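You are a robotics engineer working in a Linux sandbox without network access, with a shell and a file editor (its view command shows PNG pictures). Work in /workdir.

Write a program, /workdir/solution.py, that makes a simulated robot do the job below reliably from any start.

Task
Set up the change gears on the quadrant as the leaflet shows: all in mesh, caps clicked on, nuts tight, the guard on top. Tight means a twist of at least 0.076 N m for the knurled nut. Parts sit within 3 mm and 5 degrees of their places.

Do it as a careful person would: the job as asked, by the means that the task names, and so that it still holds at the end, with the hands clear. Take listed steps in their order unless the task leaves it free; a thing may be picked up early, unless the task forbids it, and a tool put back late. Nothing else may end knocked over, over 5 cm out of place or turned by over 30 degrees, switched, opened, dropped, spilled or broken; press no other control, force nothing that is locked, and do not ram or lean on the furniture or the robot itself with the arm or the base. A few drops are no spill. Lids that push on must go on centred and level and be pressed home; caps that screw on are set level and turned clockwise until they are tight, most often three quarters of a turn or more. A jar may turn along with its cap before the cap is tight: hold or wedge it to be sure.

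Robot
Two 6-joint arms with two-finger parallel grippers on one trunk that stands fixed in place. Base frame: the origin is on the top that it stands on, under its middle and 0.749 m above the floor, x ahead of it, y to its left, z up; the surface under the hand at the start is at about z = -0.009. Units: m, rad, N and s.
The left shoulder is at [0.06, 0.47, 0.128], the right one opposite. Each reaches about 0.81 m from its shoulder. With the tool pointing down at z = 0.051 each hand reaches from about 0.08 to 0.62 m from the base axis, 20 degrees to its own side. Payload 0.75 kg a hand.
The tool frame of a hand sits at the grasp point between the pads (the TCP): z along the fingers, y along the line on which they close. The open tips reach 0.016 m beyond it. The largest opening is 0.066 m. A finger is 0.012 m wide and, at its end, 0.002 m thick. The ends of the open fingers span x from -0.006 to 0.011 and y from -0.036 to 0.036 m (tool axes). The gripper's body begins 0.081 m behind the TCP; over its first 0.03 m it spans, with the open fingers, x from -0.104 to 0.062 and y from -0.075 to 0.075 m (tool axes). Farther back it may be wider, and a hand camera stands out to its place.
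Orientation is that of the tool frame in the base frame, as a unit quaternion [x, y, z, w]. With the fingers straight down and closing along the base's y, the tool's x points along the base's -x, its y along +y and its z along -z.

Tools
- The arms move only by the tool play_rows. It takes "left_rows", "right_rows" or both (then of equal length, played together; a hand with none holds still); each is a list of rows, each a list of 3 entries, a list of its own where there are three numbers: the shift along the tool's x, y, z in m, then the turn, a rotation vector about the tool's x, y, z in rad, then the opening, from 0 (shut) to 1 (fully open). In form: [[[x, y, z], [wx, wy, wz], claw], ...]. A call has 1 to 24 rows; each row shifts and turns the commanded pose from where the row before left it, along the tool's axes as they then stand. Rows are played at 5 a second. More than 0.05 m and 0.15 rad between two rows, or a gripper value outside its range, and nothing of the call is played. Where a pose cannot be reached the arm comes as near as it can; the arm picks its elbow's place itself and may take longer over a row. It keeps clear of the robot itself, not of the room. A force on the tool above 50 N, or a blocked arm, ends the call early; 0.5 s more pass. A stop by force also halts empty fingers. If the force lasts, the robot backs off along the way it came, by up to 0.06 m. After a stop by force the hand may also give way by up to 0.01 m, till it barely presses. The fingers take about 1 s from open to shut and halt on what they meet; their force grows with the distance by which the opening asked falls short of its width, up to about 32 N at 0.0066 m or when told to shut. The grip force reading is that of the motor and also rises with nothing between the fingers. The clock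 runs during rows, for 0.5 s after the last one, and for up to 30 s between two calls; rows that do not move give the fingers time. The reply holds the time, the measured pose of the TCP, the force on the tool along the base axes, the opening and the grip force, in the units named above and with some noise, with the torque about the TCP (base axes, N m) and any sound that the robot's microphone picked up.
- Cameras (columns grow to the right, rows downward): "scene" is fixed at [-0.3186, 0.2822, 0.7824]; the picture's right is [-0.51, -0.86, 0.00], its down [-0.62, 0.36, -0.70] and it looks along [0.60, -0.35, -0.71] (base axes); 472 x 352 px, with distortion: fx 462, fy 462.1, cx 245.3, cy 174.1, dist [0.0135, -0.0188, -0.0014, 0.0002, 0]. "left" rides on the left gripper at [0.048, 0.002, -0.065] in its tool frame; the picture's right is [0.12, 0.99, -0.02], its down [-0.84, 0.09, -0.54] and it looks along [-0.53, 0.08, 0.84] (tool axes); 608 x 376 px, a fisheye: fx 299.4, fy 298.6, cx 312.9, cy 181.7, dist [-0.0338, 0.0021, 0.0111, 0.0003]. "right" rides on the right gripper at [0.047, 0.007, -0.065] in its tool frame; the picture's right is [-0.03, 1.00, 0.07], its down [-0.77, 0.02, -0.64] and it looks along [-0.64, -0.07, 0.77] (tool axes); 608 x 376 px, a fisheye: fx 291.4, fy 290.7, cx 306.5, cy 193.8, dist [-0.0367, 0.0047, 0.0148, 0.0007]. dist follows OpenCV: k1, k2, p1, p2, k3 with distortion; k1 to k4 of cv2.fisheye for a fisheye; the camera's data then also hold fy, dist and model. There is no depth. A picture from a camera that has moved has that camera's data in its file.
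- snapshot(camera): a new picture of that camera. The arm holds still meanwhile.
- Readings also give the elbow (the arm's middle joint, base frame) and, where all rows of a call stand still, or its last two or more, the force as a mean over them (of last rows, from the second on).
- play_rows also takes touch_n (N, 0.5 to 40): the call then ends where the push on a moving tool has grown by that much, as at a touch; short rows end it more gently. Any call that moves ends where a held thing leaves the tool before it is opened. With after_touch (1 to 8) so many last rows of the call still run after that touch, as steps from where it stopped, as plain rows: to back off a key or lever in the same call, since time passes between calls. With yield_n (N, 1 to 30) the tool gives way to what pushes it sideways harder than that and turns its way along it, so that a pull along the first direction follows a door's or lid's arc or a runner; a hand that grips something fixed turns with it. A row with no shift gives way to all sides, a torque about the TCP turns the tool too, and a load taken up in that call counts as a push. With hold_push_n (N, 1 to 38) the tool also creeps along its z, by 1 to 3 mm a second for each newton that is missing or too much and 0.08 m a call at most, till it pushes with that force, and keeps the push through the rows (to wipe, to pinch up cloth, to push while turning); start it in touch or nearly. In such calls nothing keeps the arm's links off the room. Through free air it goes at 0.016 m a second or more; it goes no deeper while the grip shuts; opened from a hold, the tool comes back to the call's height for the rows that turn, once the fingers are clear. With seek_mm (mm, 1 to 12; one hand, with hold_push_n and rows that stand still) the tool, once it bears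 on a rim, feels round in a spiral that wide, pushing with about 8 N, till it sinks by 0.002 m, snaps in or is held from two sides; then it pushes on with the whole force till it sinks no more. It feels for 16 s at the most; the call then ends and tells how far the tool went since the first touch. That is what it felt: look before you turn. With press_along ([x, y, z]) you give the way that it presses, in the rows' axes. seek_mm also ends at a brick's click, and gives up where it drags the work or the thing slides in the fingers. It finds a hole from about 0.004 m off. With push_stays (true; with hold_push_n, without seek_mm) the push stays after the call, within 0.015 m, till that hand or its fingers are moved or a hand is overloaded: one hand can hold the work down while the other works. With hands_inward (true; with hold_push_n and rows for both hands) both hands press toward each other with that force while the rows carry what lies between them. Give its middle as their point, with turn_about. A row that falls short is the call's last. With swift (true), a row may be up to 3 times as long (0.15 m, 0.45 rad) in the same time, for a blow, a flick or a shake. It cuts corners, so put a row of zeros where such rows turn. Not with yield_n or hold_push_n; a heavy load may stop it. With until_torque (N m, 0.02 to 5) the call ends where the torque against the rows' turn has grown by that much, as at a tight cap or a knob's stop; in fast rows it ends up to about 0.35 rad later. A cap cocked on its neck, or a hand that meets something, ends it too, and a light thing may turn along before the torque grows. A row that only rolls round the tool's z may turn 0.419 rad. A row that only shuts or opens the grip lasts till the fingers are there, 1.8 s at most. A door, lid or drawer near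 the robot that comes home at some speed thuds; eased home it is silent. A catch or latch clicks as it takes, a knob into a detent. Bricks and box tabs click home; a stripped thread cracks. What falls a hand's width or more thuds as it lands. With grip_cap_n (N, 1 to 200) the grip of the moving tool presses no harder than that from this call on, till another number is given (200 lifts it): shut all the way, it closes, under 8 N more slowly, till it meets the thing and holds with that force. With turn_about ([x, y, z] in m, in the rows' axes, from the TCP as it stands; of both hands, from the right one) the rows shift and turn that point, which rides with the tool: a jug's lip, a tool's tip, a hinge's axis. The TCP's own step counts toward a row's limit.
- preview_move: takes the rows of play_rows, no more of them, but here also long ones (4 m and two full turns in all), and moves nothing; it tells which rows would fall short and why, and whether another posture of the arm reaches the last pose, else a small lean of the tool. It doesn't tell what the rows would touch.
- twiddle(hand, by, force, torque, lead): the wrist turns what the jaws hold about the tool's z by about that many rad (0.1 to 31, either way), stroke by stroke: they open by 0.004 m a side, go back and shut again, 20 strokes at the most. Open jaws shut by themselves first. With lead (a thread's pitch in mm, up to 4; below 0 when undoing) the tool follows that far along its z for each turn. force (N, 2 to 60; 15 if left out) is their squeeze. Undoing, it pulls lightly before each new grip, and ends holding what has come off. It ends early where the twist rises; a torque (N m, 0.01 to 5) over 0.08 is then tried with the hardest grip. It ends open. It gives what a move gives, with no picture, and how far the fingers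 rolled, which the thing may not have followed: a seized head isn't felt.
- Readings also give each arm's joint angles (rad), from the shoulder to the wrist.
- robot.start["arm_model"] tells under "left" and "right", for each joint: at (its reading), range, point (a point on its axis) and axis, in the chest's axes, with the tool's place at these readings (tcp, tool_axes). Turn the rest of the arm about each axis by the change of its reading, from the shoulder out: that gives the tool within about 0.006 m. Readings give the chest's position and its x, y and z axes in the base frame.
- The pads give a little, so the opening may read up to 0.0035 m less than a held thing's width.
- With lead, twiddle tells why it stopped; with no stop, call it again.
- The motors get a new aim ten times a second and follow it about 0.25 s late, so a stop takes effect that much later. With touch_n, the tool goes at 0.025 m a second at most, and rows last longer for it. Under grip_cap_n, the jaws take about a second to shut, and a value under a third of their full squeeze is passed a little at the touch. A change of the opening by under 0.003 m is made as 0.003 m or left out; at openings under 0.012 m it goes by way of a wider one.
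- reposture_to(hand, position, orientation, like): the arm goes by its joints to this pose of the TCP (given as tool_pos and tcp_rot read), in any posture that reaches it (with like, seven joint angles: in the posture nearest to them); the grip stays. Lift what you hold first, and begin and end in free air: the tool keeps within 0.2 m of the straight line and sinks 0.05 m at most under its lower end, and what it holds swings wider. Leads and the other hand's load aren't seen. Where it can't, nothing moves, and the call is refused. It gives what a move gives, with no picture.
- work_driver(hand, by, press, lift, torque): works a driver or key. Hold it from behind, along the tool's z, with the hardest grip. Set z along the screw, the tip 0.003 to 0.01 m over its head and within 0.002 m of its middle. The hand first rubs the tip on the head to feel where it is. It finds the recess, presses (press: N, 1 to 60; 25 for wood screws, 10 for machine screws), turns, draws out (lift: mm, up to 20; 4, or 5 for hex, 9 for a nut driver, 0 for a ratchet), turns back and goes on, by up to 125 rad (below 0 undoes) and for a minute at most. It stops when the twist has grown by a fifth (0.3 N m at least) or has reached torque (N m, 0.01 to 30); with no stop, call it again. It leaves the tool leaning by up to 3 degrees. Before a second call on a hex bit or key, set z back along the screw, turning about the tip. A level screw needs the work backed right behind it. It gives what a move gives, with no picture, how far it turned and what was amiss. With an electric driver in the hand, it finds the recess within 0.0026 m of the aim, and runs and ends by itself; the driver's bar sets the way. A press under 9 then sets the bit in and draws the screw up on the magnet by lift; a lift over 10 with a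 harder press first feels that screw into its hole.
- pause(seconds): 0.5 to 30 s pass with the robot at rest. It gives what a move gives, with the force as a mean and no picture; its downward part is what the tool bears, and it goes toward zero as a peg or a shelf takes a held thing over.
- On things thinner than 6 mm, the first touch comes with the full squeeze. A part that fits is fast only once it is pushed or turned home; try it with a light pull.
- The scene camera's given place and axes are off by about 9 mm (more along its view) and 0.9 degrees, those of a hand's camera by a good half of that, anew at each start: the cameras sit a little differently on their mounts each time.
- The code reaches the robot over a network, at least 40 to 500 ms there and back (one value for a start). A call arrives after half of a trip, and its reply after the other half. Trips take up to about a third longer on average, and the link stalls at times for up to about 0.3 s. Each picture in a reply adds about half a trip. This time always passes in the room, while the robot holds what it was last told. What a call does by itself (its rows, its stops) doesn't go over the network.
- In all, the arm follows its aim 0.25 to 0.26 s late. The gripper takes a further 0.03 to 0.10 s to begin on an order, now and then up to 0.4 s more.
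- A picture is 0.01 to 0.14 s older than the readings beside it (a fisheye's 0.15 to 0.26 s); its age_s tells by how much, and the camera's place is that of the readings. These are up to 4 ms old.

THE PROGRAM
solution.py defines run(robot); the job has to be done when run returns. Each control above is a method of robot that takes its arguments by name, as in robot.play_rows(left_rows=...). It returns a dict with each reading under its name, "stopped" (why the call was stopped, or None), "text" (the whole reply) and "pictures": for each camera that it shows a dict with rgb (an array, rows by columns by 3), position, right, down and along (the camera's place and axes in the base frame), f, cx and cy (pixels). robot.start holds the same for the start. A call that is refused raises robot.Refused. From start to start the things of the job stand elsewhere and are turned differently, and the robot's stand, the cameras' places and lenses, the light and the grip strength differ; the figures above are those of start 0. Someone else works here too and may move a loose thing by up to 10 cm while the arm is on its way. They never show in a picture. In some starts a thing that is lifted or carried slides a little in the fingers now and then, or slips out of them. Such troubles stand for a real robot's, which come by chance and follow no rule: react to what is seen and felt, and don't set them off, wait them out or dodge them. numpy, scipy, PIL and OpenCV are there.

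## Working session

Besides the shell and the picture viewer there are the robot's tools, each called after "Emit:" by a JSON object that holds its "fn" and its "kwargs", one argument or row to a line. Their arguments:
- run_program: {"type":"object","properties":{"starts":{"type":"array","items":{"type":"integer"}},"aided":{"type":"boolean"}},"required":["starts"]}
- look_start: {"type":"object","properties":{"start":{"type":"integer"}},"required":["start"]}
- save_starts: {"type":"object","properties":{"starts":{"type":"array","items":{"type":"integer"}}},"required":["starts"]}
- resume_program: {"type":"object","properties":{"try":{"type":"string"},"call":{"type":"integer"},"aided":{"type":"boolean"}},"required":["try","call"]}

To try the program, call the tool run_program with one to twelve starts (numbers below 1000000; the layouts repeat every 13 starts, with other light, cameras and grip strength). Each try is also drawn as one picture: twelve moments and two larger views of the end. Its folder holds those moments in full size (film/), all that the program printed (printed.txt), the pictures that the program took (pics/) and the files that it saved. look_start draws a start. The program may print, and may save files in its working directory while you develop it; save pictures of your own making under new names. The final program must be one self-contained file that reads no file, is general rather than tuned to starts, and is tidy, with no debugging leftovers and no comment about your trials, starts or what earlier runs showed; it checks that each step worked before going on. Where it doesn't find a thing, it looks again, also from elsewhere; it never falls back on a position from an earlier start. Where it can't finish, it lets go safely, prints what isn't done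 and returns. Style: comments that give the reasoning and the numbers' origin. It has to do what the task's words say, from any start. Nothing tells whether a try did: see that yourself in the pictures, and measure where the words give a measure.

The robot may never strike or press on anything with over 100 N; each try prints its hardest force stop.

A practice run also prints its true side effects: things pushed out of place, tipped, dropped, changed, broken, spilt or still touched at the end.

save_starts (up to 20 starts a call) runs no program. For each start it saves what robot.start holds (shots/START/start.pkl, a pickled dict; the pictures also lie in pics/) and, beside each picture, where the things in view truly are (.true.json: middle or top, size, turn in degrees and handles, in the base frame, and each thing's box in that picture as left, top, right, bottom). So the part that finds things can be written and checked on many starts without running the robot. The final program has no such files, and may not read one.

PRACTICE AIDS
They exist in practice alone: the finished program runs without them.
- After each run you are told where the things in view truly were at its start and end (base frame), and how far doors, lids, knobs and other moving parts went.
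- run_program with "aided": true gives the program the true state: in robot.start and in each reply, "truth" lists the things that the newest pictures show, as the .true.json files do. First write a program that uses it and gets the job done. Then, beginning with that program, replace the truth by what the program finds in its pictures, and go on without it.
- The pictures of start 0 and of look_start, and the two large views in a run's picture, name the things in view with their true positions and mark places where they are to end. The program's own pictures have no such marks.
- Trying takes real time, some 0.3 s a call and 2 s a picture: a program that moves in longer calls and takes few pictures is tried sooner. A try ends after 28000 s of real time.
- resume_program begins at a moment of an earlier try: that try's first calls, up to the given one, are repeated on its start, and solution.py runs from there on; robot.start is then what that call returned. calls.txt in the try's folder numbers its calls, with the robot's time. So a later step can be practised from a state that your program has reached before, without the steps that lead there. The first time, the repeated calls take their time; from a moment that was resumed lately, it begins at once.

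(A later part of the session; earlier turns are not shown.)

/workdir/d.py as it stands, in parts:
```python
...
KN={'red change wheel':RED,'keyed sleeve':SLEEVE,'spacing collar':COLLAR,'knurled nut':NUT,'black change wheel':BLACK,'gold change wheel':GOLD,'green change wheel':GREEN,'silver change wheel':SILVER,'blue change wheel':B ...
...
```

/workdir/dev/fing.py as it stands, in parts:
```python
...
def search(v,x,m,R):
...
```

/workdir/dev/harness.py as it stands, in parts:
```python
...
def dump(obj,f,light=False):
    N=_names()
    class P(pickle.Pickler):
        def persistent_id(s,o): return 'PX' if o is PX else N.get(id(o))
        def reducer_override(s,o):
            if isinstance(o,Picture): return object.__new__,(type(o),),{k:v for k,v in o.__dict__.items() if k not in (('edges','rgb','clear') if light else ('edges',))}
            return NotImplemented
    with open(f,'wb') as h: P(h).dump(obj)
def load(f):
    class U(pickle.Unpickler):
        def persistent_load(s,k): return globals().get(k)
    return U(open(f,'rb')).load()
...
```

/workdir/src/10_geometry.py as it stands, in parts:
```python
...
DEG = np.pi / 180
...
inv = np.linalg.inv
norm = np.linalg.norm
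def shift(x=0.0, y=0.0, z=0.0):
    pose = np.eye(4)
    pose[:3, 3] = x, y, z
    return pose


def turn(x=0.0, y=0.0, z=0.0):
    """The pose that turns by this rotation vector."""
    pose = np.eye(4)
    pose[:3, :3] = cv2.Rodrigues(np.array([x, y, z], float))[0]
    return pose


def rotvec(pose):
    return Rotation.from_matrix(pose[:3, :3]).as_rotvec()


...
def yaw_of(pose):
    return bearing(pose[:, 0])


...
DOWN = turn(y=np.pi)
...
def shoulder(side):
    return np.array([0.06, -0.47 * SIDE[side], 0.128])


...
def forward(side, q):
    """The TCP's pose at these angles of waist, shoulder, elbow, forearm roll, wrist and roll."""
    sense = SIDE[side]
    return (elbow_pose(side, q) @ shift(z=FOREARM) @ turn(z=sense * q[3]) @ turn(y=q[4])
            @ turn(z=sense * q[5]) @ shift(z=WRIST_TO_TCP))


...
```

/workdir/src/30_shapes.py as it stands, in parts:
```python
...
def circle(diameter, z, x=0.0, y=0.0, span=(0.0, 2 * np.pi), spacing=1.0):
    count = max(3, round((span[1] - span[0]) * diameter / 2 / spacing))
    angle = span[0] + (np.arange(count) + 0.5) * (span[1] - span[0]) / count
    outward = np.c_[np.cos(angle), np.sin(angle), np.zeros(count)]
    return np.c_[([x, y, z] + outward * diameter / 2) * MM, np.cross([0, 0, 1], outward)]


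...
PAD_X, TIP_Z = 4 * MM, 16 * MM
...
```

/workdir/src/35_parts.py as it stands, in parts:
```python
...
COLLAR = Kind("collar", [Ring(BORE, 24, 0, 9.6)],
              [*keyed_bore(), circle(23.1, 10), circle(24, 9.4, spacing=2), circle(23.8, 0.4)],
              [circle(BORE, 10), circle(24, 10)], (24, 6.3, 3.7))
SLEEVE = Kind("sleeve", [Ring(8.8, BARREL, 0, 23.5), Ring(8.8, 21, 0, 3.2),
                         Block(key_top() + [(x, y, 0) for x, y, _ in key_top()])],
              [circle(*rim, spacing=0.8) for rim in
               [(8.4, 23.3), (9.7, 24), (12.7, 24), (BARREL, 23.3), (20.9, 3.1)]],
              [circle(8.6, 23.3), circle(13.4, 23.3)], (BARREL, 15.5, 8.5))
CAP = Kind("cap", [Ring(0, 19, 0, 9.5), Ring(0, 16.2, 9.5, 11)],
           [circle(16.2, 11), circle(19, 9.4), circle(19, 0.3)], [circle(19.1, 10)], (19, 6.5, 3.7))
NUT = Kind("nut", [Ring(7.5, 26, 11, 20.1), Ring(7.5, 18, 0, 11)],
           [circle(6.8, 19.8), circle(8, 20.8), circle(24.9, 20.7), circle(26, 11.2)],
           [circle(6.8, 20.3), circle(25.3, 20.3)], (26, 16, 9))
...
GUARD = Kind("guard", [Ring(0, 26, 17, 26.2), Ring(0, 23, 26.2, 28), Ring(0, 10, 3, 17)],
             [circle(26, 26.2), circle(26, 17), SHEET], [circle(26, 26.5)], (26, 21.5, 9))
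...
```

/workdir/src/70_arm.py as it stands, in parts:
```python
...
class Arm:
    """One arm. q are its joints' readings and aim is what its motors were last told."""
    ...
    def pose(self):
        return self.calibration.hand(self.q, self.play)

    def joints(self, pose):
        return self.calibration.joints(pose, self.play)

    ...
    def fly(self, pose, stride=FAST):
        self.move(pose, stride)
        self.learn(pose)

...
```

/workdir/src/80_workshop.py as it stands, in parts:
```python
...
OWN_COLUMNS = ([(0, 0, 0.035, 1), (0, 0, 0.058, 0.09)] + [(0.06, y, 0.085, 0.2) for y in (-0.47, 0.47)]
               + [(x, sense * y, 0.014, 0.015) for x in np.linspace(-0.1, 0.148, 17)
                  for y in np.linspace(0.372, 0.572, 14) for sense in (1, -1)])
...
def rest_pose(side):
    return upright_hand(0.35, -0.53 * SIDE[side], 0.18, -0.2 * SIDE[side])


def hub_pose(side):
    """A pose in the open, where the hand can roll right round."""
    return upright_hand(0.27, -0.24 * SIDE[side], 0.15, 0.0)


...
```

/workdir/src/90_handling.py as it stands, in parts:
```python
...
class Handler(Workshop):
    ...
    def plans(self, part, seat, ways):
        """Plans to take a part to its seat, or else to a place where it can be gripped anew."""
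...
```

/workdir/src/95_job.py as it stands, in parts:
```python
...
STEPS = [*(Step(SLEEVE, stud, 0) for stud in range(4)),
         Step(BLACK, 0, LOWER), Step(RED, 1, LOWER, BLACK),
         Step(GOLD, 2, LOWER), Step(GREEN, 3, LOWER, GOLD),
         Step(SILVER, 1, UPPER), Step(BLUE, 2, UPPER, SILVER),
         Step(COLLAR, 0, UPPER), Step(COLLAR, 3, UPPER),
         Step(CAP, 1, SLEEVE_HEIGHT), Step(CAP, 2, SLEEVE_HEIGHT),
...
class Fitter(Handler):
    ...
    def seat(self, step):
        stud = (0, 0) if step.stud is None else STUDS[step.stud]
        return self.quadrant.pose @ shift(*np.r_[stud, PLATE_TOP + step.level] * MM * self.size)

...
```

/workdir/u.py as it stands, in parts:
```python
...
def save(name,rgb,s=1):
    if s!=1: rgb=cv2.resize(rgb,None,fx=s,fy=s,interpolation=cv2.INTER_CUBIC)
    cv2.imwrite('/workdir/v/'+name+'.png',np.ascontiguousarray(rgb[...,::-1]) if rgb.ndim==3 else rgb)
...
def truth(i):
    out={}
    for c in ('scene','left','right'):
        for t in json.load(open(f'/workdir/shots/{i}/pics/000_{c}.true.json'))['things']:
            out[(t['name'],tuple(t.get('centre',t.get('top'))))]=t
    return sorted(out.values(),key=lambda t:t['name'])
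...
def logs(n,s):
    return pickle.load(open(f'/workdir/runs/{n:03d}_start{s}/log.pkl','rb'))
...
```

Emit:
{"fn": "run_program", "kwargs": {
  "starts": [7,9,10,11,12],
  "aided": true
}}

```text
start 7: the program ran to its end; ended at 1953 s after 1177 calls; force stops 0; side effects: none; picture: runs/026_start7/film.png
truly, at the start (base frame, m): black change wheel middle [0.152, -0.295, -0.001], turned 43.0 degrees; red change wheel middle [0.407, 0.181, -0.001], turned -81.0 degrees; gold change wheel middle [0.355, 0.319, -0.001], turned -161.0 degrees; green change wheel middle [0.288, 0.497, -0.001], turned 169.0 degrees; silver change wheel middle [0.338, -0.209, -0.001], turned 2.0 degrees; blue change wheel middle [0.288, 0.421, -0.001], turned 163.0 degrees; keyed sleeve middle [0.19, -0.207, 0.006], turned -72.0 degrees; keyed sleeve middle [0.172, 0.085, 0.006], turned 29.0 degrees; keyed sleeve middle [0.182, -0.122, 0.006], turned -126.0 degrees; keyed sleeve middle [0.175, -0.06, 0.006], turned 177.0 degrees; spacing collar middle [0.32, -0.27, -0.001], turned 1.0 degrees; spacing collar middle [0.092, 0.138, -0.001], turned 32.0 degrees; gear guard middle [0.432, -0.001, 0.008], turned -64.0 degrees; knurled nut middle [0.244, -0.091, 0.005], turned -92.0 degrees; retaining cap middle [0.011, -0.136, 0.0], turned -45.0 degrees; knurled nut middle [0.149, 0.014, 0.005], turned 179.0 degrees
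truly, at the end (base frame, m): black change wheel middle [0.272, 0.106, 0.017], turned 115.0 degrees; red change wheel middle [0.285, 0.069, 0.017], turned 123.0 degrees; green change wheel middle [0.279, -0.007, 0.017], turned -103.0 degrees; silver change wheel middle [0.285, 0.069, 0.027], turned 125.0 degrees; blue change wheel middle [0.266, 0.032, 0.027], turned -110.0 degrees; spacing collar middle [0.279, -0.007, 0.027], turned -100.0 degrees; spacing collar middle [0.272, 0.106, 0.027], turned 114.0 degrees; gear guard middle [0.276, 0.046, 0.071], turned -95.0 degrees; knurled nut middle [0.279, -0.007, 0.043], turned 156.0 degrees; retaining cap middle [0.265, 0.032, 0.038], turned -130.0 degrees; knurled nut middle [0.272, 0.107, 0.043], turned 109.0 degrees; retaining cap middle [0.285, 0.069, 0.038], turned -73.0 degrees; clipboard middle [0.543, -0.493, 0.003], turned -93.0 degrees; calculator middle [0.587, 0.524, 0.004], turned -55.0 degrees
DONE
calls 1177 real 1697 cpu 135 mem 470

start 9: the program ran to its end; ended at 1144 s after 1461 calls; force stops 0; side effects: none; picture: runs/026_start9/film.png
truly, at the start (base frame, m): black change wheel middle [0.454, -0.244, -0.004], turned 55.0 degrees; red change wheel middle [0.253, -0.24, -0.004], turned -157.0 degrees; gold change wheel middle [0.343, 0.084, -0.004], turned -24.0 degrees; green change wheel middle [0.3, 0.318, -0.004], turned -157.0 degrees; silver change wheel middle [0.12, 0.108, -0.004], turned 126.0 degrees; blue change wheel middle [0.127, 0.317, -0.004], turned -86.0 degrees; keyed sleeve middle [0.04, -0.333, 0.003], turned 13.0 degrees; keyed sleeve middle [0.332, -0.237, 0.003], turned -165.0 degrees; keyed sleeve middle [0.156, -0.21, 0.003], turned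 66.0 degrees; keyed sleeve middle [0.044, -0.27, 0.003], turned 164.0 degrees; spacing collar middle [0.384, 0.157, -0.004], turned 140.0 degrees; spacing collar middle [0.338, -0.152, -0.004], turned -160.0 degrees; gear guard middle [0.431, -0.083, 0.005], turned -88.0 degrees; knurled nut middle [0.049, -0.123, 0.001], turned 106.0 degrees; retaining cap middle [0.089, -0.217, -0.003], turned 94.0 degrees; knurled nut middle [0.142, -0.111, 0.001], turned 38.0 degrees
truly, at the end (base frame, m): black change wheel middle [0.454, -0.244, -0.004], turned 55.0 degrees; red change wheel middle [0.253, -0.24, -0.004], turned -157.0 degrees; gold change wheel middle [0.343, 0.084, -0.004], turned -24.0 degrees; green change wheel middle [0.3, 0.318, -0.004], turned -157.0 degrees; silver change wheel middle [0.12, 0.108, -0.004], turned 126.0 degrees; blue change wheel middle [0.127, 0.317, -0.004], turned -86.0 degrees; keyed sleeve middle [0.04, -0.333, 0.003], turned 13.0 degrees; keyed sleeve middle [0.267, -0.004, 0.017], turned -117.0 degrees; keyed sleeve middle [0.257, 0.034, 0.017], turned 70.0 degrees; keyed sleeve middle [0.245, -0.04, 0.017], turned -120.0 degrees; spacing collar middle [0.384, 0.157, -0.004], turned 140.0 degrees; spacing collar middle [0.338, -0.152, -0.004], turned -160.0 degrees; gear guard middle [0.431, -0.083, 0.005], turned -88.0 degrees; knurled nut middle [0.049, -0.123, 0.001], turned 106.0 degrees; retaining cap middle [0.089, -0.217, -0.003], turned 94.0 degrees; knurled nut middle [0.142, -0.111, 0.001], turned 38.0 degrees
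sleeve on stud 4: a pose is out of the right reach
sleeve on stud 4: no hand can get at the sleeve
sleeve on stud 4: no hand can get at the sleeve
sleeve on stud 4: no hand can get at the sleeve
sleeve on stud 4: no hand can get at the sleeve
sleeve on stud 4: no hand can get at the sleeve
sleeve on stud 4: no hand can get at the sleeve
sleeve on stud 4: no hand can get at the sleeve
sleeve on stud 4: no hand can get at the sleeve
sleeve on stud 4: no hand can get at the sleeve
~~^^^^^^
  File "solution.py", line 2106, in carry_out
    part = self.mount(step)
  File "solution.py", line 2036, in mount
    raise Trouble("ten tries failed")
<run_path>.Trouble: ten tries failed

calls 1461 real 991 cpu 136 mem 474

start 10: the program ran to its end; ended at 2184 s after 1257 calls; force stops 0; side effects: none; picture: runs/026_start10/film.png
truly, at the start (base frame, m): black change wheel middle [0.087, -0.141, -0.001], turned 55.0 degrees; red change wheel middle [0.267, 0.133, -0.001], turned -18.0 degrees; gold change wheel middle [0.148, 0.09, -0.001], turned -77.0 degrees; green change wheel middle [0.245, 0.444, -0.001], turned -74.0 degrees; silver change wheel middle [0.202, 0.315, -0.001], turned 18.0 degrees; blue change wheel middle [0.363, 0.248, -0.001], turned 67.0 degrees; keyed sleeve middle [0.363, -0.224, 0.005], turned 33.0 degrees; keyed sleeve middle [0.297, -0.205, 0.005], turned -24.0 degrees; keyed sleeve middle [-0.027, -0.122, 0.005], turned 48.0 degrees; keyed sleeve middle [0.184, -0.123, 0.005], turned -97.0 degrees; spacing collar middle [0.17, -0.284, -0.001], turned 83.0 degrees; spacing collar middle [0.169, 0.009, -0.001], turned 69.0 degrees; gear guard middle [0.405, -0.008, 0.007], turned 97.0 degrees; knurled nut middle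 [0.459, -0.188, 0.004], turned 41.0 degrees; retaining cap middle [0.239, -0.269, -0.001], turned 163.0 degrees; knurled nut middle [0.292, -0.278, 0.004], turned -40.0 degrees
truly, at the end (base frame, m): black change wheel middle [0.225, 0.041, 0.016], turned 112.0 degrees; red change wheel middle [0.243, 0.007, 0.016], turned -111.0 degrees; green change wheel middle [0.249, -0.067, 0.016], turned -118.0 degrees; silver change wheel middle [0.243, 0.007, 0.025], turned -116.0 degrees; blue change wheel middle [0.229, -0.031, 0.025], turned 97.0 degrees; keyed sleeve middle [0.243, 0.007, 0.019], turned -113.0 degrees; keyed sleeve middle [0.225, 0.041, 0.019], turned 111.0 degrees; spacing collar middle [0.225, 0.041, 0.025], turned 112.0 degrees; gear guard middle [0.237, -0.017, 0.069], turned 94.0 degrees; knurled nut middle [0.249, -0.067, 0.041], turned -118.0 degrees; retaining cap middle [0.243, 0.007, 0.036], turned -172.0 degrees; knurled nut middle [0.225, 0.041, 0.041], turned -153.0 degrees; retaining cap middle [0.23, -0.032, 0.036], turned 31.0 degrees; calculator middle [0.525, 0.471, 0.003], turned -37.0 degrees; clipboard middle [0.569, -0.486, 0.003], turned -86.0 degrees
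DONE
calls 1257 real 1879 cpu 154 mem 487

start 11: the program ran to its end; ended at 1737 s after 1137 calls; force stops 0; side effects: none; picture: runs/026_start11/film.png
truly, at the start (base frame, m): black change wheel middle [0.27, 0.376, 0.002], turned 105.0 degrees; red change wheel middle [0.036, -0.307, 0.002], turned -113.0 degrees; gold change wheel middle [0.169, 0.141, 0.002], turned 63.0 degrees; green change wheel middle [0.412, 0.176, 0.002], turned -125.0 degrees; silver change wheel middle [0.12, -0.018, 0.002], turned -79.0 degrees; blue change wheel middle [0.27, 0.221, 0.002], turned 106.0 degrees; keyed sleeve middle [0.274, -0.295, 0.008], turned -33.0 degrees; keyed sleeve middle [0.182, -0.317, 0.008], turned 171.0 degrees; keyed sleeve middle [0.211, -0.465, 0.008], turned -172.0 degrees; keyed sleeve middle [0.443, -0.189, 0.008], turned 133.0 degrees; spacing collar middle [0.038, 0.217, 0.002], turned -71.0 degrees; spacing collar middle [0.14, -0.101, 0.002], turned 58.0 degrees; gear guard middle [0.375, 0.02, 0.01], turned 130.0 degrees; knurled nut middle [0.21, -0.357, 0.007], turned 44.0 degrees; retaining cap middle [0.134, 0.061, 0.002], turned -168.0 degrees; knurled nut middle [0.068, -0.102, 0.007], turned 76.0 degrees
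truly, at the end (base frame, m): black change wheel middle [0.234, 0.001, 0.019], turned -143.0 degrees; red change wheel middle [0.245, -0.036, 0.019], turned -106.0 degrees; green change wheel middle [0.237, -0.109, 0.019], turned -101.0 degrees; silver change wheel middle [0.246, -0.035, 0.028], turned -108.0 degrees; blue change wheel middle [0.225, -0.071, 0.028], turned -122.0 degrees; spacing collar middle [0.237, -0.109, 0.028], turned -102.0 degrees; spacing collar middle [0.235, 0.002, 0.028], turned -143.0 degrees; gear guard middle [0.235, -0.059, 0.072], turned 83.0 degrees; knurled nut middle [0.237, -0.11, 0.044], turned 89.0 degrees; retaining cap middle [0.225, -0.071, 0.039], turned 175.0 degrees; knurled nut middle [0.234, 0.002, 0.044], turned 118.0 degrees; retaining cap middle [0.246, -0.036, 0.039], turned -101.0 degrees; clipboard middle [0.473, -0.591, 0.007], turned -98.0 degrees; calculator middle [0.639, 0.411, 0.007], turned -77.0 degrees; leaflet middle [0.611, -0.21, 0.138], turned -98.0 degrees
solution.py:617: RuntimeWarning: invalid value encountered in log
  light = np.log(sample(blur(grey, 0.35 * pixels_per_cell), pixels, cv2.INTER_CUBIC) + 30)
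DONE
calls 1137 real 1633 cpu 127 mem 479

start 12: the program ran to its end; ended at 648 s after 1522 calls; force stops 0; side effects: none; picture: runs/026_start12/film.png
truly, at the start (base frame, m): black change wheel middle [0.169, 0.203, 0.005], turned -106.0 degrees; red change wheel middle [0.201, -0.572, 0.005], turned 121.0 degrees; gold change wheel middle [0.382, 0.124, 0.005], turned -123.0 degrees; green change wheel middle [0.436, -0.326, 0.005], turned 24.0 degrees; silver change wheel middle [0.288, -0.401, 0.005], turned 82.0 degrees; blue change wheel middle [0.143, 0.09, 0.005], turned 160.0 degrees; keyed sleeve middle [0.347, -0.295, 0.012], turned -119.0 degrees; keyed sleeve middle [0.249, -0.275, 0.012], turned 69.0 degrees; keyed sleeve middle [0.187, -0.123, 0.012], turned -116.0 degrees; keyed sleeve middle [0.171, -0.391, 0.012], turned -58.0 degrees; spacing collar middle [0.404, 0.223, 0.005], turned -147.0 degrees; spacing collar middle [0.247, 0.046, 0.005], turned 111.0 degrees; gear guard middle [0.376, -0.14, 0.014], turned -105.0 degrees; knurled nut middle [0.372, -0.389, 0.01], turned -180.0 degrees; retaining cap middle [0.292, 0.12, 0.005], turned -168.0 degrees; knurled nut middle [-0.004, -0.265, 0.01], turned -139.0 degrees
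truly, at the end (base frame, m): black change wheel middle [0.169, 0.203, 0.005], turned -106.0 degrees; red change wheel middle [0.201, -0.572, 0.005], turned 121.0 degrees; gold change wheel middle [0.382, 0.124, 0.005], turned -123.0 degrees; green change wheel middle [0.436, -0.326, 0.005], turned 24.0 degrees; blue change wheel middle [0.143, 0.09, 0.005], turned 160.0 degrees; keyed sleeve middle [0.244, -0.121, 0.026], turned -112.0 degrees; keyed sleeve middle [0.263, -0.084, 0.026], turned 71.0 degrees; keyed sleeve middle [0.248, -0.045, 0.026], turned -77.0 degrees; keyed sleeve middle [0.171, -0.391, 0.012], turned -58.0 degrees; spacing collar middle [0.404, 0.223, 0.005], turned -147.0 degrees; spacing collar middle [0.247, 0.046, 0.005], turned 111.0 degrees; gear guard middle [0.376, -0.14, 0.014], turned -105.0 degrees; retaining cap middle [0.292, 0.12, 0.005], turned -168.0 degrees; knurled nut middle [-0.004, -0.265, 0.01], turned -139.0 degrees; retaining cap middle [0.464, -0.055, 0.005], turned -43.0 degrees; calculator middle [0.602, 0.375, 0.009], turned -89.0 degrees
sleeve on stud 4: no hand can get at the sleeve
sleeve on stud 4: no hand can get at the sleeve
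sleeve on stud 4: no hand can get at the sleeve
sleeve on stud 4: no hand can get at the sleeve
sleeve on stud 4: no hand can get at the sleeve
sleeve on stud 4: no hand can get at the sleeve
sleeve on stud 4: no hand can get at the sleeve
sleeve on stud 4: no hand can get at the sleeve
sleeve on stud 4: no hand can get at the sleeve
sleeve on stud 4: no hand can get at the sleeve
~~^^^^^^
  File "solution.py", line 2106, in carry_out
    part = self.mount(step)
  File "solution.py", line 2036, in mount
    raise Trouble("ten tries failed")
<run_path>.Trouble: ten tries failed

calls 1522 real 752 cpu 135 mem 475
```

```bash
cd /workdir && ./sm 26 -b | cut -c1-150; cat > /tmp/a.py <<'E'
exec(open('d.py').read())
import re
for s in (9,12):
    L=[e for e in logs(26,s) if e[1]=='preview_move' and 'short' in str(e[3])+''] 
    L=[e for e in logs(26,s) if e[1]=='preview_move']; print(len(L),list(L[-1][3])[:9])
    d='runs/026_start%d/'%s
    w=load(d+'ck%d.pkl'%max(int(f.split('ck')[-1][:-4]) for f in glob.glob(d+'ck*.pkl')))
    p=[p for p in w.loose if p.shape is SLEEVE][0]; print(p.pose[:2,3],yaw_of(p.pose)/DEG,w.arms[1].calibration.errors[:6]*1000)
    P=list(w.plans(p,w.seat(STEPS[3]),0)); print(len(P))
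    for pl in P[:60:6]:
        h=p.pose@pl.hand; print(' ',pl.arm.side,'%.1f yaw %.0f lean %.0f'%(pl.cost,yaw_of(h)/DEG,np.arcsin(h[2,0])/DEG),pl.arm.joints(h),pl.seat[:3,3])
E
python /tmp/a.py; ./tr 26 12 | grep preview | tail -3; ./tr 26 9 | grep 'out of reach' | head -2 | cut -c1-300
```

```text
== 026_start7
257 slee3 n60 F12 c25 R1 S@27 z-2?37
891 cap3 n53 F12 c52 R2 S@9 S@6 z1
1129 guarp n44 F9 c22 R4/12 S@10 z0?39
== 026_start9
306 slee4 n1155 F0 c100 R7/24 TR371(a pose is out of right reach) TR492(no hand can get at sleeve) TR613(no hand can get at sleeve) TR734(no hand can 
== 026_start10
138 slee1 n83 F12 c31 R14/12 k14 k18 k28 R14/12 S@13 S@10 z2?47
611 gree4 n79 F14 c47 k26 L5 S@3 S@3 z-0
747 blue3 n56 F6 c54 k15 k21 L1 S@8 S@7 z-1
803 coll1 n45 F9 c58 k39 L3 S@8 z1
1215 guarp n38 F7 c32 R2/12 z0?43
== 026_start11
504 gree4 n60 F11 c67 k33 L4/12 S@19 S@7 z-1
663 coll1 n58 F8 c56 k90 R2 S@8 z-0
721 coll4 n85 F11 c54 k53 L6 R4 S@9 z0
1090 guarp n43 F5 c36 L2/12 z1?47
== 026_start12
138 slee1 n51 F10 c26 R6/12 S@26 z-1?37
312 slee4 n1210 F0 c100 TR432(no hand can get at sleeve) TR553(no hand can get at sleeve) TR674(no hand can get at sleeve) TR795(no hand can get at sl
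1197 ['stopped', 'right hand would fall short', 'truth']
[ 0.04 -0.33] 16.0 [ 0.48 -1.04  7.87 -0.21  8.85  0.2 ]
352
  right 6.7 yaw -129 lean 24 [ 1.39 -0.12  2.61  0.23  1.05  0.38] [ 0.26 -0.08  0.01]
  right 29.6 yaw -139 lean 24 [ 1.33 -0.14  2.64  0.28  1.03  0.46] [ 0.17 -0.06  0.  ]
  right 43.7 yaw -19 lean 24 [ 2.12 -0.16  2.66 -0.31  1.02 -0.44] [ 0.17 -0.06  0.  ]
  right 49.1 yaw -149 lean 24 [ 1.27 -0.17  2.67  0.32  1.01  0.53] [0.13 0.   0.  ]
  right 55.3 yaw -129 lean 12 [ 1.51 -0.28  2.71  0.15  0.91  0.54] [0.13 0.   0.  ]
  right 63.2 yaw -159 lean 24 [ 1.21 -0.21  2.7   0.37  0.98  0.61] [ 0.21 -0.28  0.  ]
  right 66.4 yaw 1 lean -12 [ 1.42 -0.43  2.81  0.27  0.83 -1.9 ] [ 0.26 -0.08  0.01]
  right 68.1 yaw -179 lean 0 [ 1.68 -0.45  2.81  0.    0.8   1.69] [ 0.26 -0.08  0.01]
  right 68.8 yaw -139 lean 12 [ 1.47 -0.3   2.72  0.18  0.9   0.66] [ 0.21 -0.28  0.  ]
  right 70.1 yaw -179 lean 12 [ 1.36 -0.41  2.81  0.28  0.83  1.18] [ 0.26 -0.08  0.01]
1257 ['stopped', 'right hand would fall short', 'truth']
[ 0.17 -0.39] -50.99999999999999 [ 0.27  1.73  2.35 -2.84 -9.72  0.99]
384
  right 16.7 yaw 164 lean 24 [ 0.24 -0.16  2.6   0.29  1.09  0.38] [ 0.26 -0.16  0.01]
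  right 33.7 yaw 154 lean 24 [ 0.18 -0.18  2.63  0.34  1.07  0.46] [ 0.26 -0.16  0.01]
  right 40.0 yaw 154 lean 24 [ 0.18 -0.18  2.63  0.34  1.07  0.46] [0.13 0.   0.  ]
  right 54.5 yaw -76 lean 24 [ 1.04 -0.22  2.66 -0.28  1.04 -0.53] [ 0.24 -0.27  0.  ]
  right 58.1 yaw -76 lean 24 [ 1.04 -0.22  2.66 -0.28  1.04 -0.53] [0.25 0.1  0.  ]
  right 63.7 yaw 134 lean 24 [ 0.06 -0.26  2.7   0.43  1.02  0.62] [ 0.26 -0.16  0.01]
  right 67.2 yaw -86 lean 12 [ 0.83 -0.35  2.71 -0.13  0.94 -0.67] [ 0.26 -0.16  0.01]
  right 68.4 yaw 134 lean 24 [ 0.06 -0.26  2.7   0.43  1.02  0.62] [ 0.17 -0.1   0.  ]
  right 69.7 yaw -56 lean 24 [ 1.16 -0.31  2.74 -0.37  0.99 -0.7 ] [ 0.26 -0.16  0.01]
  right 70.7 yaw 124 lean 12 [ 0.24 -0.43  2.77  0.31  0.9   1.07] [ 0.17 -0.1   0.  ]
1519 ! preview_move right hand would fall short: row 20, 21 (row 20: the arm would meet the robot's body; shor
1520 ! preview_move right hand would fall short: row 22, 23 (row 22: the arm would meet the robot's body; shor
1521 ! preview_move right hand would fall short: row 21, 22, 23 (row 21: the arm would meet the robot's body; 
371 ! play_rows right hand out of reach, approached as far as the arm can: row 3 (row 3: the arm would meet the robot's body; short by 0.005 m and 0.0 rad)
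```

```bash
cd /workdir && cat > /tmp/b.py <<'E'
exec(open('d.py').read())
for s in (9,22,35,12,25,38):
    print(s,' '.join('%s(%.0f,%.0f)'%(t['name'].replace('keyed ','').replace('spacing ','').replace('knurled ','').replace('retaining ','')[:3],t['centre'][0]*100,t['centre'][1]*100) for t in truth(s) if t['name'] in KN))
im=np.full((500,1000,3),255,np.uint8)
f=lambda x,y:(int(500-y*700),int(430-x*700))
for x,y,r,t in OWN_COLUMNS: cv2.circle(im,f(x,y),int(r*700),(190,190,190),1)
for s in range(40):
    for t in truth(s):
        if t['name'] in KN and KN[t['name']] is not GUARD:
            k=KN[t['name']]; cv2.circle(im,f(*t['centre'][:2]),3,{SLEEVE:(255,0,0),NUT:(200,160,0),CAP:(0,0,0),COLLAR:(0,160,0)}.get(k,(0,0,255)),-1)
save('a',im)
E
python /tmp/b.py
```

```text
9 bla(45,-24) blu(13,32) gea(43,-8) gol(34,8) gre(30,32) sle(4,-33) sle(33,-24) sle(16,-21) sle(4,-27) nut(5,-12) nut(14,-11) red(25,-24) cap(9,-22) sil(12,11) col(38,16) col(34,-15)
22 bla(45,-24) blu(13,32) gea(43,-8) gol(34,8) gre(30,32) sle(4,-33) sle(33,-24) sle(16,-21) sle(4,-27) nut(5,-12) nut(14,-11) red(25,-24) cap(9,-22) sil(12,11) col(38,16) col(34,-15)
35 bla(45,-24) blu(13,32) gea(43,-8) gol(34,8) gre(30,32) sle(4,-33) sle(33,-24) sle(16,-21) sle(4,-27) nut(5,-12) nut(14,-11) red(25,-24) cap(9,-22) sil(12,11) col(38,16) col(34,-15)
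12 bla(17,20) blu(14,9) gea(38,-14) gol(38,12) gre(44,-33) sle(35,-30) sle(25,-28) sle(19,-12) sle(17,-39) nut(37,-39) nut(-0,-26) red(20,-57) cap(29,12) sil(29,-40) col(40,22) col(25,5)
25 bla(17,20) blu(14,9) gea(38,-14) gol(38,12) gre(44,-33) sle(35,-30) sle(25,-28) sle(19,-12) sle(17,-39) nut(37,-39) nut(-0,-26) red(20,-57) cap(29,12) sil(29,-40) col(40,22) col(25,5)
38 bla(17,20) blu(14,9) gea(38,-14) gol(38,12) gre(44,-33) sle(35,-30) sle(25,-28) sle(19,-12) sle(17,-39) nut(37,-39) nut(-0,-26) red(20,-57) cap(29,12) sil(29,-40) col(40,22) col(25,5)
```

View /workdir/v/a.png

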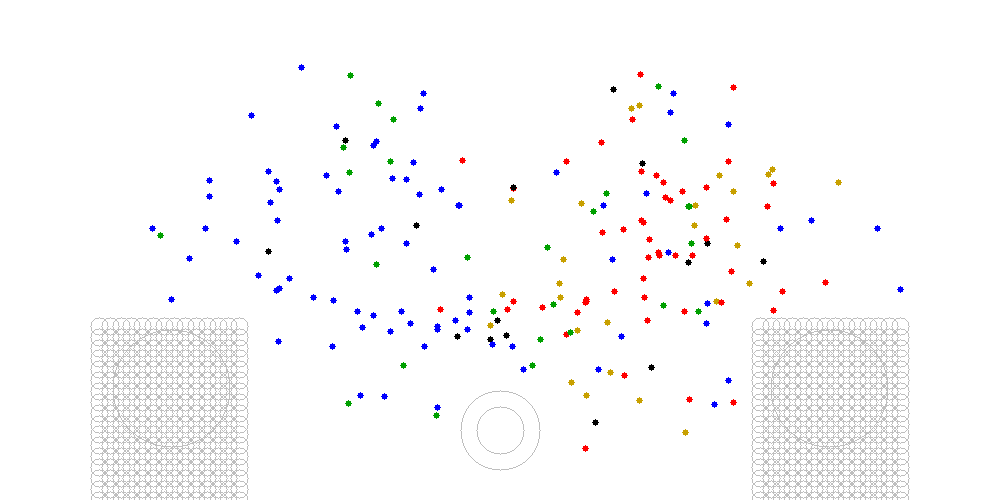

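```bash
cd /workdir && cat > dev/probe.py <<'E'
def main(robot,w):
    import re
    arm=Arm(robot,'right'); left=Arm(robot,'left'); left.fly(rest_pose('left')); arm.fly(hub_pose('right')); out=[]
    for name,c,dirs,rs in (('foot',shoulder('right')[:2],(0,45,95),np.linspace(.25,.10,23)),('post',np.zeros(2),(0,-45,-100),np.linspace(.2,.06,23))):
      for d in dirs:
        for lean in (-36,-24,-12,0,12,24,36):
            for yaw in range(0,360,20):
                P=[shift(*(c+r*np.array([np.cos(d*DEG),np.sin(d*DEG)])),.004)@turn(z=(d+yaw)*DEG)@DOWN@turn(y=lean*DEG)@shift(x=-PAD_X,z=.004-TIP_Z) for r in rs]
                A=[forward('right',arm.aim)]+P; S=[inv(a)@b for a,b in zip(A,A[1:])]
                t=robot.r.preview_move(right_rows=[[s[:3,3].tolist(),rotvec(s).tolist(),.4] for s in S])['text']
                m=re.search(r'\(row (\d+): ([^;)]*)',t)
                out.append((name,d,lean,yaw,P,int(m[1])-1 if m else None,m[2] if m else ''))
    pickle.dump(out,open('probe.pkl','wb'))
E
./mk dev/probe.py
```

```text
(no output)
```

Emit:
{"fn": "run_program", "kwargs": {
  "starts": [9],
  "aided": true
}}

```text
start 9: the program ran to its end; ended at 351 s after 758 calls; force stops 0; side effects: none; picture: runs/027_start9/film.png
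truly, at the start (base frame, m): black change wheel middle [0.454, -0.244, -0.004], turned 55.0 degrees; red change wheel middle [0.253, -0.24, -0.004], turned -157.0 degrees; gold change wheel middle [0.343, 0.084, -0.004], turned -24.0 degrees; green change wheel middle [0.3, 0.318, -0.004], turned -157.0 degrees; silver change wheel middle [0.12, 0.108, -0.004], turned 126.0 degrees; blue change wheel middle [0.127, 0.317, -0.004], turned -86.0 degrees; keyed sleeve middle [0.04, -0.333, 0.003], turned 13.0 degrees; keyed sleeve middle [0.332, -0.237, 0.003], turned -165.0 degrees; keyed sleeve middle [0.156, -0.21, 0.003], turned 66.0 degrees; keyed sleeve middle [0.044, -0.27, 0.003], turned 164.0 degrees; spacing collar middle [0.384, 0.157, -0.004], turned 140.0 degrees; spacing collar middle [0.338, -0.152, -0.004], turned -160.0 degrees; gear guard middle [0.431, -0.083, 0.005], turned -88.0 degrees; knurled nut middle [0.049, -0.123, 0.001], turned 106.0 degrees; retaining cap middle [0.089, -0.217, -0.003], turned 94.0 degrees; knurled nut middle [0.142, -0.111, 0.001], turned 38.0 degrees
truly, at the end (base frame, m): black change wheel middle [0.454, -0.244, -0.004], turned 55.0 degrees; red change wheel middle [0.253, -0.24, -0.004], turned -157.0 degrees; gold change wheel middle [0.343, 0.084, -0.004], turned -24.0 degrees; green change wheel middle [0.3, 0.318, -0.004], turned -157.0 degrees; silver change wheel middle [0.12, 0.108, -0.004], turned 126.0 degrees; blue change wheel middle [0.127, 0.317, -0.004], turned -86.0 degrees; keyed sleeve middle [0.04, -0.333, 0.003], turned 13.0 degrees; keyed sleeve middle [0.332, -0.237, 0.003], turned -165.0 degrees; keyed sleeve middle [0.156, -0.21, 0.003], turned 66.0 degrees; keyed sleeve middle [0.044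, -0.27, 0.003], turned 164.0 degrees; spacing collar middle [0.384, 0.157, -0.004], turned 140.0 degrees; spacing collar middle [0.338, -0.152, -0.004], turned -160.0 degrees; gear guard middle [0.431, -0.083, 0.005], turned -88.0 degrees; knurled nut middle [0.049, -0.123, 0.001], turned 106.0 degrees; retaining cap middle [0.089, -0.217, -0.003], turned 94.0 degrees; knurled nut middle [0.142, -0.111, 0.001], turned 38.0 degrees
calls 2 real 260 cpu 4 mem 108
```

```bash
cd /workdir && cat > /tmp/a.py <<'E'
exec(open('d.py').read())
O=pickle.load(open('runs/027_start9/probe.pkl','rb')); print(collections.Counter(o[6] for o in O))
for name,d in (('foot',0),('foot',45),('foot',95),('post',-45),('post',-100)):
    c=shoulder('right')[:2]*(name=='foot'); print(name,d)
    for lean in (-36,-24,-12,0,12,24,36):
        print('%4d'%lean,*['  .' if o[5] is None else '%3d'%(norm((o[4][o[5]]@shift(x=PAD_X,z=.012))[:2,3]-c)*1000) if 'body' in o[6] else '  x' for o in O if o[:3]==(name,d,lean)])
E
python /tmp/a.py
```

```text
Counter({"the arm would meet the robot's body": 560, 'joint 6 at its end (1 is at the shoulder': 152, '': 36, "the arm can't take that pose from this posture": 4, 'joint 2, 5 at its end (1 is at the shoulder': 3, 'joint 2 at its end (1 is at the shoulder': 1})
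foot 0
 -36   x 202 202 202 188 168 147 134 120   x 113 134 147 161 181 202 209 202
 -24 195 195 188 188 188 168 154 140 127   x 120 140 154 161 181 188 188 188
 -12 175 175 168 168 181 168 161 154 134   x 134 154 161 161 168 181 168 168
   0 127 140 161 161 168 168 168 168 154   x 154 161 168 168 161 168 161 140
  12 113 127 147 161 161 181 181 181 188   x 215 175 181 181 168 161 147 127
  24 100 113 134 154 161 181 195 209 250 250 250 209 195 188 168 154 134 120
  36   . 106 127 140 161 181 209 215 250 250 250 215 209 188 161 147 127 113
foot 45
 -36   x 209 209 209 188 168 147   x   x   x 106 127 140 161 181 202 215 202
 -24 202 202 188 195 188 168 161   x   x   x 113 134 154 168 181 195 195 188
 -12 181 181 168 181 175 168 168   x   x   x 127 147 168 168 168 181 175 175
   0 127 134 154 168 175 168 175   x   x   x 154 161 175 175 168 175 161 140
  12 113 120 140 161 168 181 195   x   x   x 195 175 188 188 168 168 147 127
  24 100 106 127 147 168 181 202   x   x 250 250 202 202 188 168 154 134 120
  36   . 100 113 140 154 181 202   x 250 250 250 222 209 188 161 147 127 113
foot 95
 -36 209 202 209 195 175   x   x   x   x   x 113 134 147 168 188 209 209 202
 -24 195 188 188 195 181   x   x   x   x   x 120 140 154 175 188 195 181 195
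 -12 181 175 175 181 181   x   x   x   x   x 134 154 168 175 188 181 161 181
   0 154 147 161 168 175   x   x   x   x   x 154 168 175 168 168 168 147 154
  12 113 127 147 161 175   x   x   x   x   x 222 181 188 181 161 154 134 120
  24 100 113 134 154 168   x   x   x   x 250 250 209 195 181 161 140 127 106
  36   . 106 127 147 161   x   x   x 250 250 250 215 195 175 154 134 113 100
post -45
 -36 149 136 130 123 104  98   x  66   .   .   .  66   x   x   x   x 130 136
 -24 117 110 117 117 104  98  91  72   .  60  60  72   x   x   x   x 117  98
 -12 104  98  98 110 104 104  98  79  79  91  85  79   x   x   x   x  98  91
   0  85  79  85  98 104 104 104  91 104 123 117  98   x   x   x   x  85  72
  12   .   .  72  91 104 104 117 104 142 161 142 110   x   x   x   x  72   .
  24   .   .  66  85  98 104 123 123 161 187 161 123   x   x   x   x  66   .
  36   .   .  60  79  98 104 123 136 193 200 200 142   x   x   x   x   .   .
post -100
 -36   x   x 130 123 104  98  85  66   .   .   .  66  85  98 104   x   x   x
 -24   x   x 117 117 104  98  91  72  66  72  72  72  91  98 104   x   x   x
 -12   x   x  98 104 104 104  98  79  85 104 104  91  98 104   x   x   x   x
   0   x   x  85  98 104 104 104  91 104 136 130  91 104 104   x   x   x   x
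  12   x   x  72  91 104 104 110 110 142 155 142 110 117 104   x   x   x   x
  24   x   x  66  85  98 104 123 123 161 187 161 123 123 104   x   x   x   x
  36 200 200   .  79  91 104 123 142 200 200 200 142 123 104   x   x   x   x
```

```bash
cd /workdir && ls && wc -l src/* && cat mk && cat dev/full.py && ls dev
```

```text
__pycache__
d.py
dev
mk
mon.sh
names.py
off.py
pics
rep.py
runs
shots
slides.py
sm
solution.py
src
start0
tl
tr
u.py
v
   153 src/10_geometry.py
   118 src/20_pictures.py
   169 src/30_shapes.py
   116 src/35_parts.py
   130 src/40_bench.py
   190 src/50_calibration.py
   265 src/60_finding.py
   198 src/70_arm.py
   168 src/80_workshop.py
    61 src/85_plans.py
   293 src/90_handling.py
   250 src/95_job.py
  2111 total
#!/bin/bash
# usage: mk experiment.py [run call]
cd /workdir; (cat src/[0-9]*.py dev/harness.py; if [ -n "$2" ]; then echo "RESUME=('$2',$3)"; else echo RESUME=None; fi; cat $1) > solution.py; python -m py_compile solution.py
def main(robot,w):
    global W
    if not w: W=w=Fitter(robot); w.survey(); dump(w,'survey.pkl'); w.shots=None; checkpoint(w); say([(p.shape.name[:4],round(float(p.clarity),2)) for p in w.loose],w.size)
    elif open(glob.glob('/workdir/runs/%s*/trace.txt'%RESUME[0])[0]).read().count('%d CHECKPOINT trouble'%RESUME[1]): W=w; w.recover()
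    W=w
    for step in STEPS[len(w.fitted):][:globals().get('LIMIT',99)]:
        say('STEP',describe(step)); w.carry_out(step); checkpoint(w)
    w.park(); print('DONE')
ba.py
ba4.pkl
base0.py
base1.py
cam.py
e1.py
fing.py
full.py
geo1.py
harness.py
ikfit.py
kfit.py
kin.py
m0.pkl
m1.pkl
m5.pkl
m9.pkl
parts7.pkl
plates.pkl
playstat.py
probe.py
seq.pkl
seq.py
sfm.py
```

```bash
cd /workdir && cat src/85_plans.py
```

```text
# ------------------------------------------------------------------------------------------------
# Choosing a hand and a grip
# ------------------------------------------------------------------------------------------------

FINGER_ROOM = 4 * MM                        # between a part and each open finger
LEANS = np.array([0, 12, -12, 24, -24]) * DEG
HEADROOM = 0.12                             # the hand must be able to rise to this height
RELAY_COST = 4                              # costs count in units of a hand that leans 12 degrees

# hand is the hand's pose in the part's frame, and seat the pose in which the part is to be left.
Plan = collections.namedtuple("Plan", "cost arm hand seat")


def opening_for(part):
    return min(FULL_GAP, part.shape.width * part.size + 2 * FINGER_ROOM)


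def hands_round(part, lean):
    """Poses of a hand that holds a part, all round it. On a wheel each pad faces a gap, so that
    it bears on two teeth; a nut is held on the wrist's axis, about which it will be turned."""
    kind = part.shape
    count = kind.teeth or 36
    # A leaning fingertip's corner dips by half the tip's width.
    hand = (shift(z=kind.waist * part.size + 4 * MM * abs(lean)) @ DOWN @ turn(y=lean)
            @ shift(x=0 if kind is NUT else -PAD_X, z=kind.bite - TIP_Z))
    return [turn(z=(k + 0.5) * 2 * np.pi / count - np.pi / 2) @ hand for k in range(count)]


def stance_cost(arm, pose, balls, columns):
    """How awkward a pose is for a hand, by its room and by how stretched or rolled the arm is."""
    if not (arm.reaches(pose) and arm.reaches(raised(pose, max(0, HEADROOM - pose[2, 3])))):
        return np.inf
    q = arm.joints(pose)
    room = np.maximum(*gaps_between(pose, balls, columns)).min(initial=1) / MM
    return (0.2 * max(0, 8 - room) + 2 * max(0, 2.5 - room) + 8 * max(0, 1.1 - q[2])
            + 0.2 * q[5] ** 2)


def plans_for(arms, columns, part, seat, ways, leans=LEANS):
    """All ways to take a part to a seat in one go, the best first. The part may end there turned
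    by any multiple of a whole turn divided by ways; with 0, by any angle."""
    plans = []
    for arm, lean in itertools.product(arms, leans):
        hands, balls = hands_round(part, lean), hand_balls(arm, opening_for(part))
        take, put = (np.array([stance_cost(arm, pose @ hand, balls, columns) for hand in hands])
                     for pose in (part.pose, seat))
        count = len(hands)
        for i, hand in enumerate(hands):
            j = min(range(i, i + count, count // (ways or count)), key=lambda j: put[j % count])
            cost = take[i] + put[j % count] + (lean / LEANS[1]) ** 2
            if part.shape is SLEEVE:
                # The key must lie between the pads, and it is best seen on the camera's side.
                cost += np.inf if abs(hand[0, 1]) > 0.6 else (hand[0, 0] < 0) + abs(hand[0, 1])
            if part.shape is GUARD:
                # Pads that close along the sheet keep its ends level, and the camera sees both.
                cost += abs(hand[0, 1])
            if cost < np.inf:
                plans.append(Plan(cost, arm, hand, seat @ turn(z=(j - i) * 2 * np.pi / count)))
    return sorted(plans, key=lambda plan: plan.cost)
```

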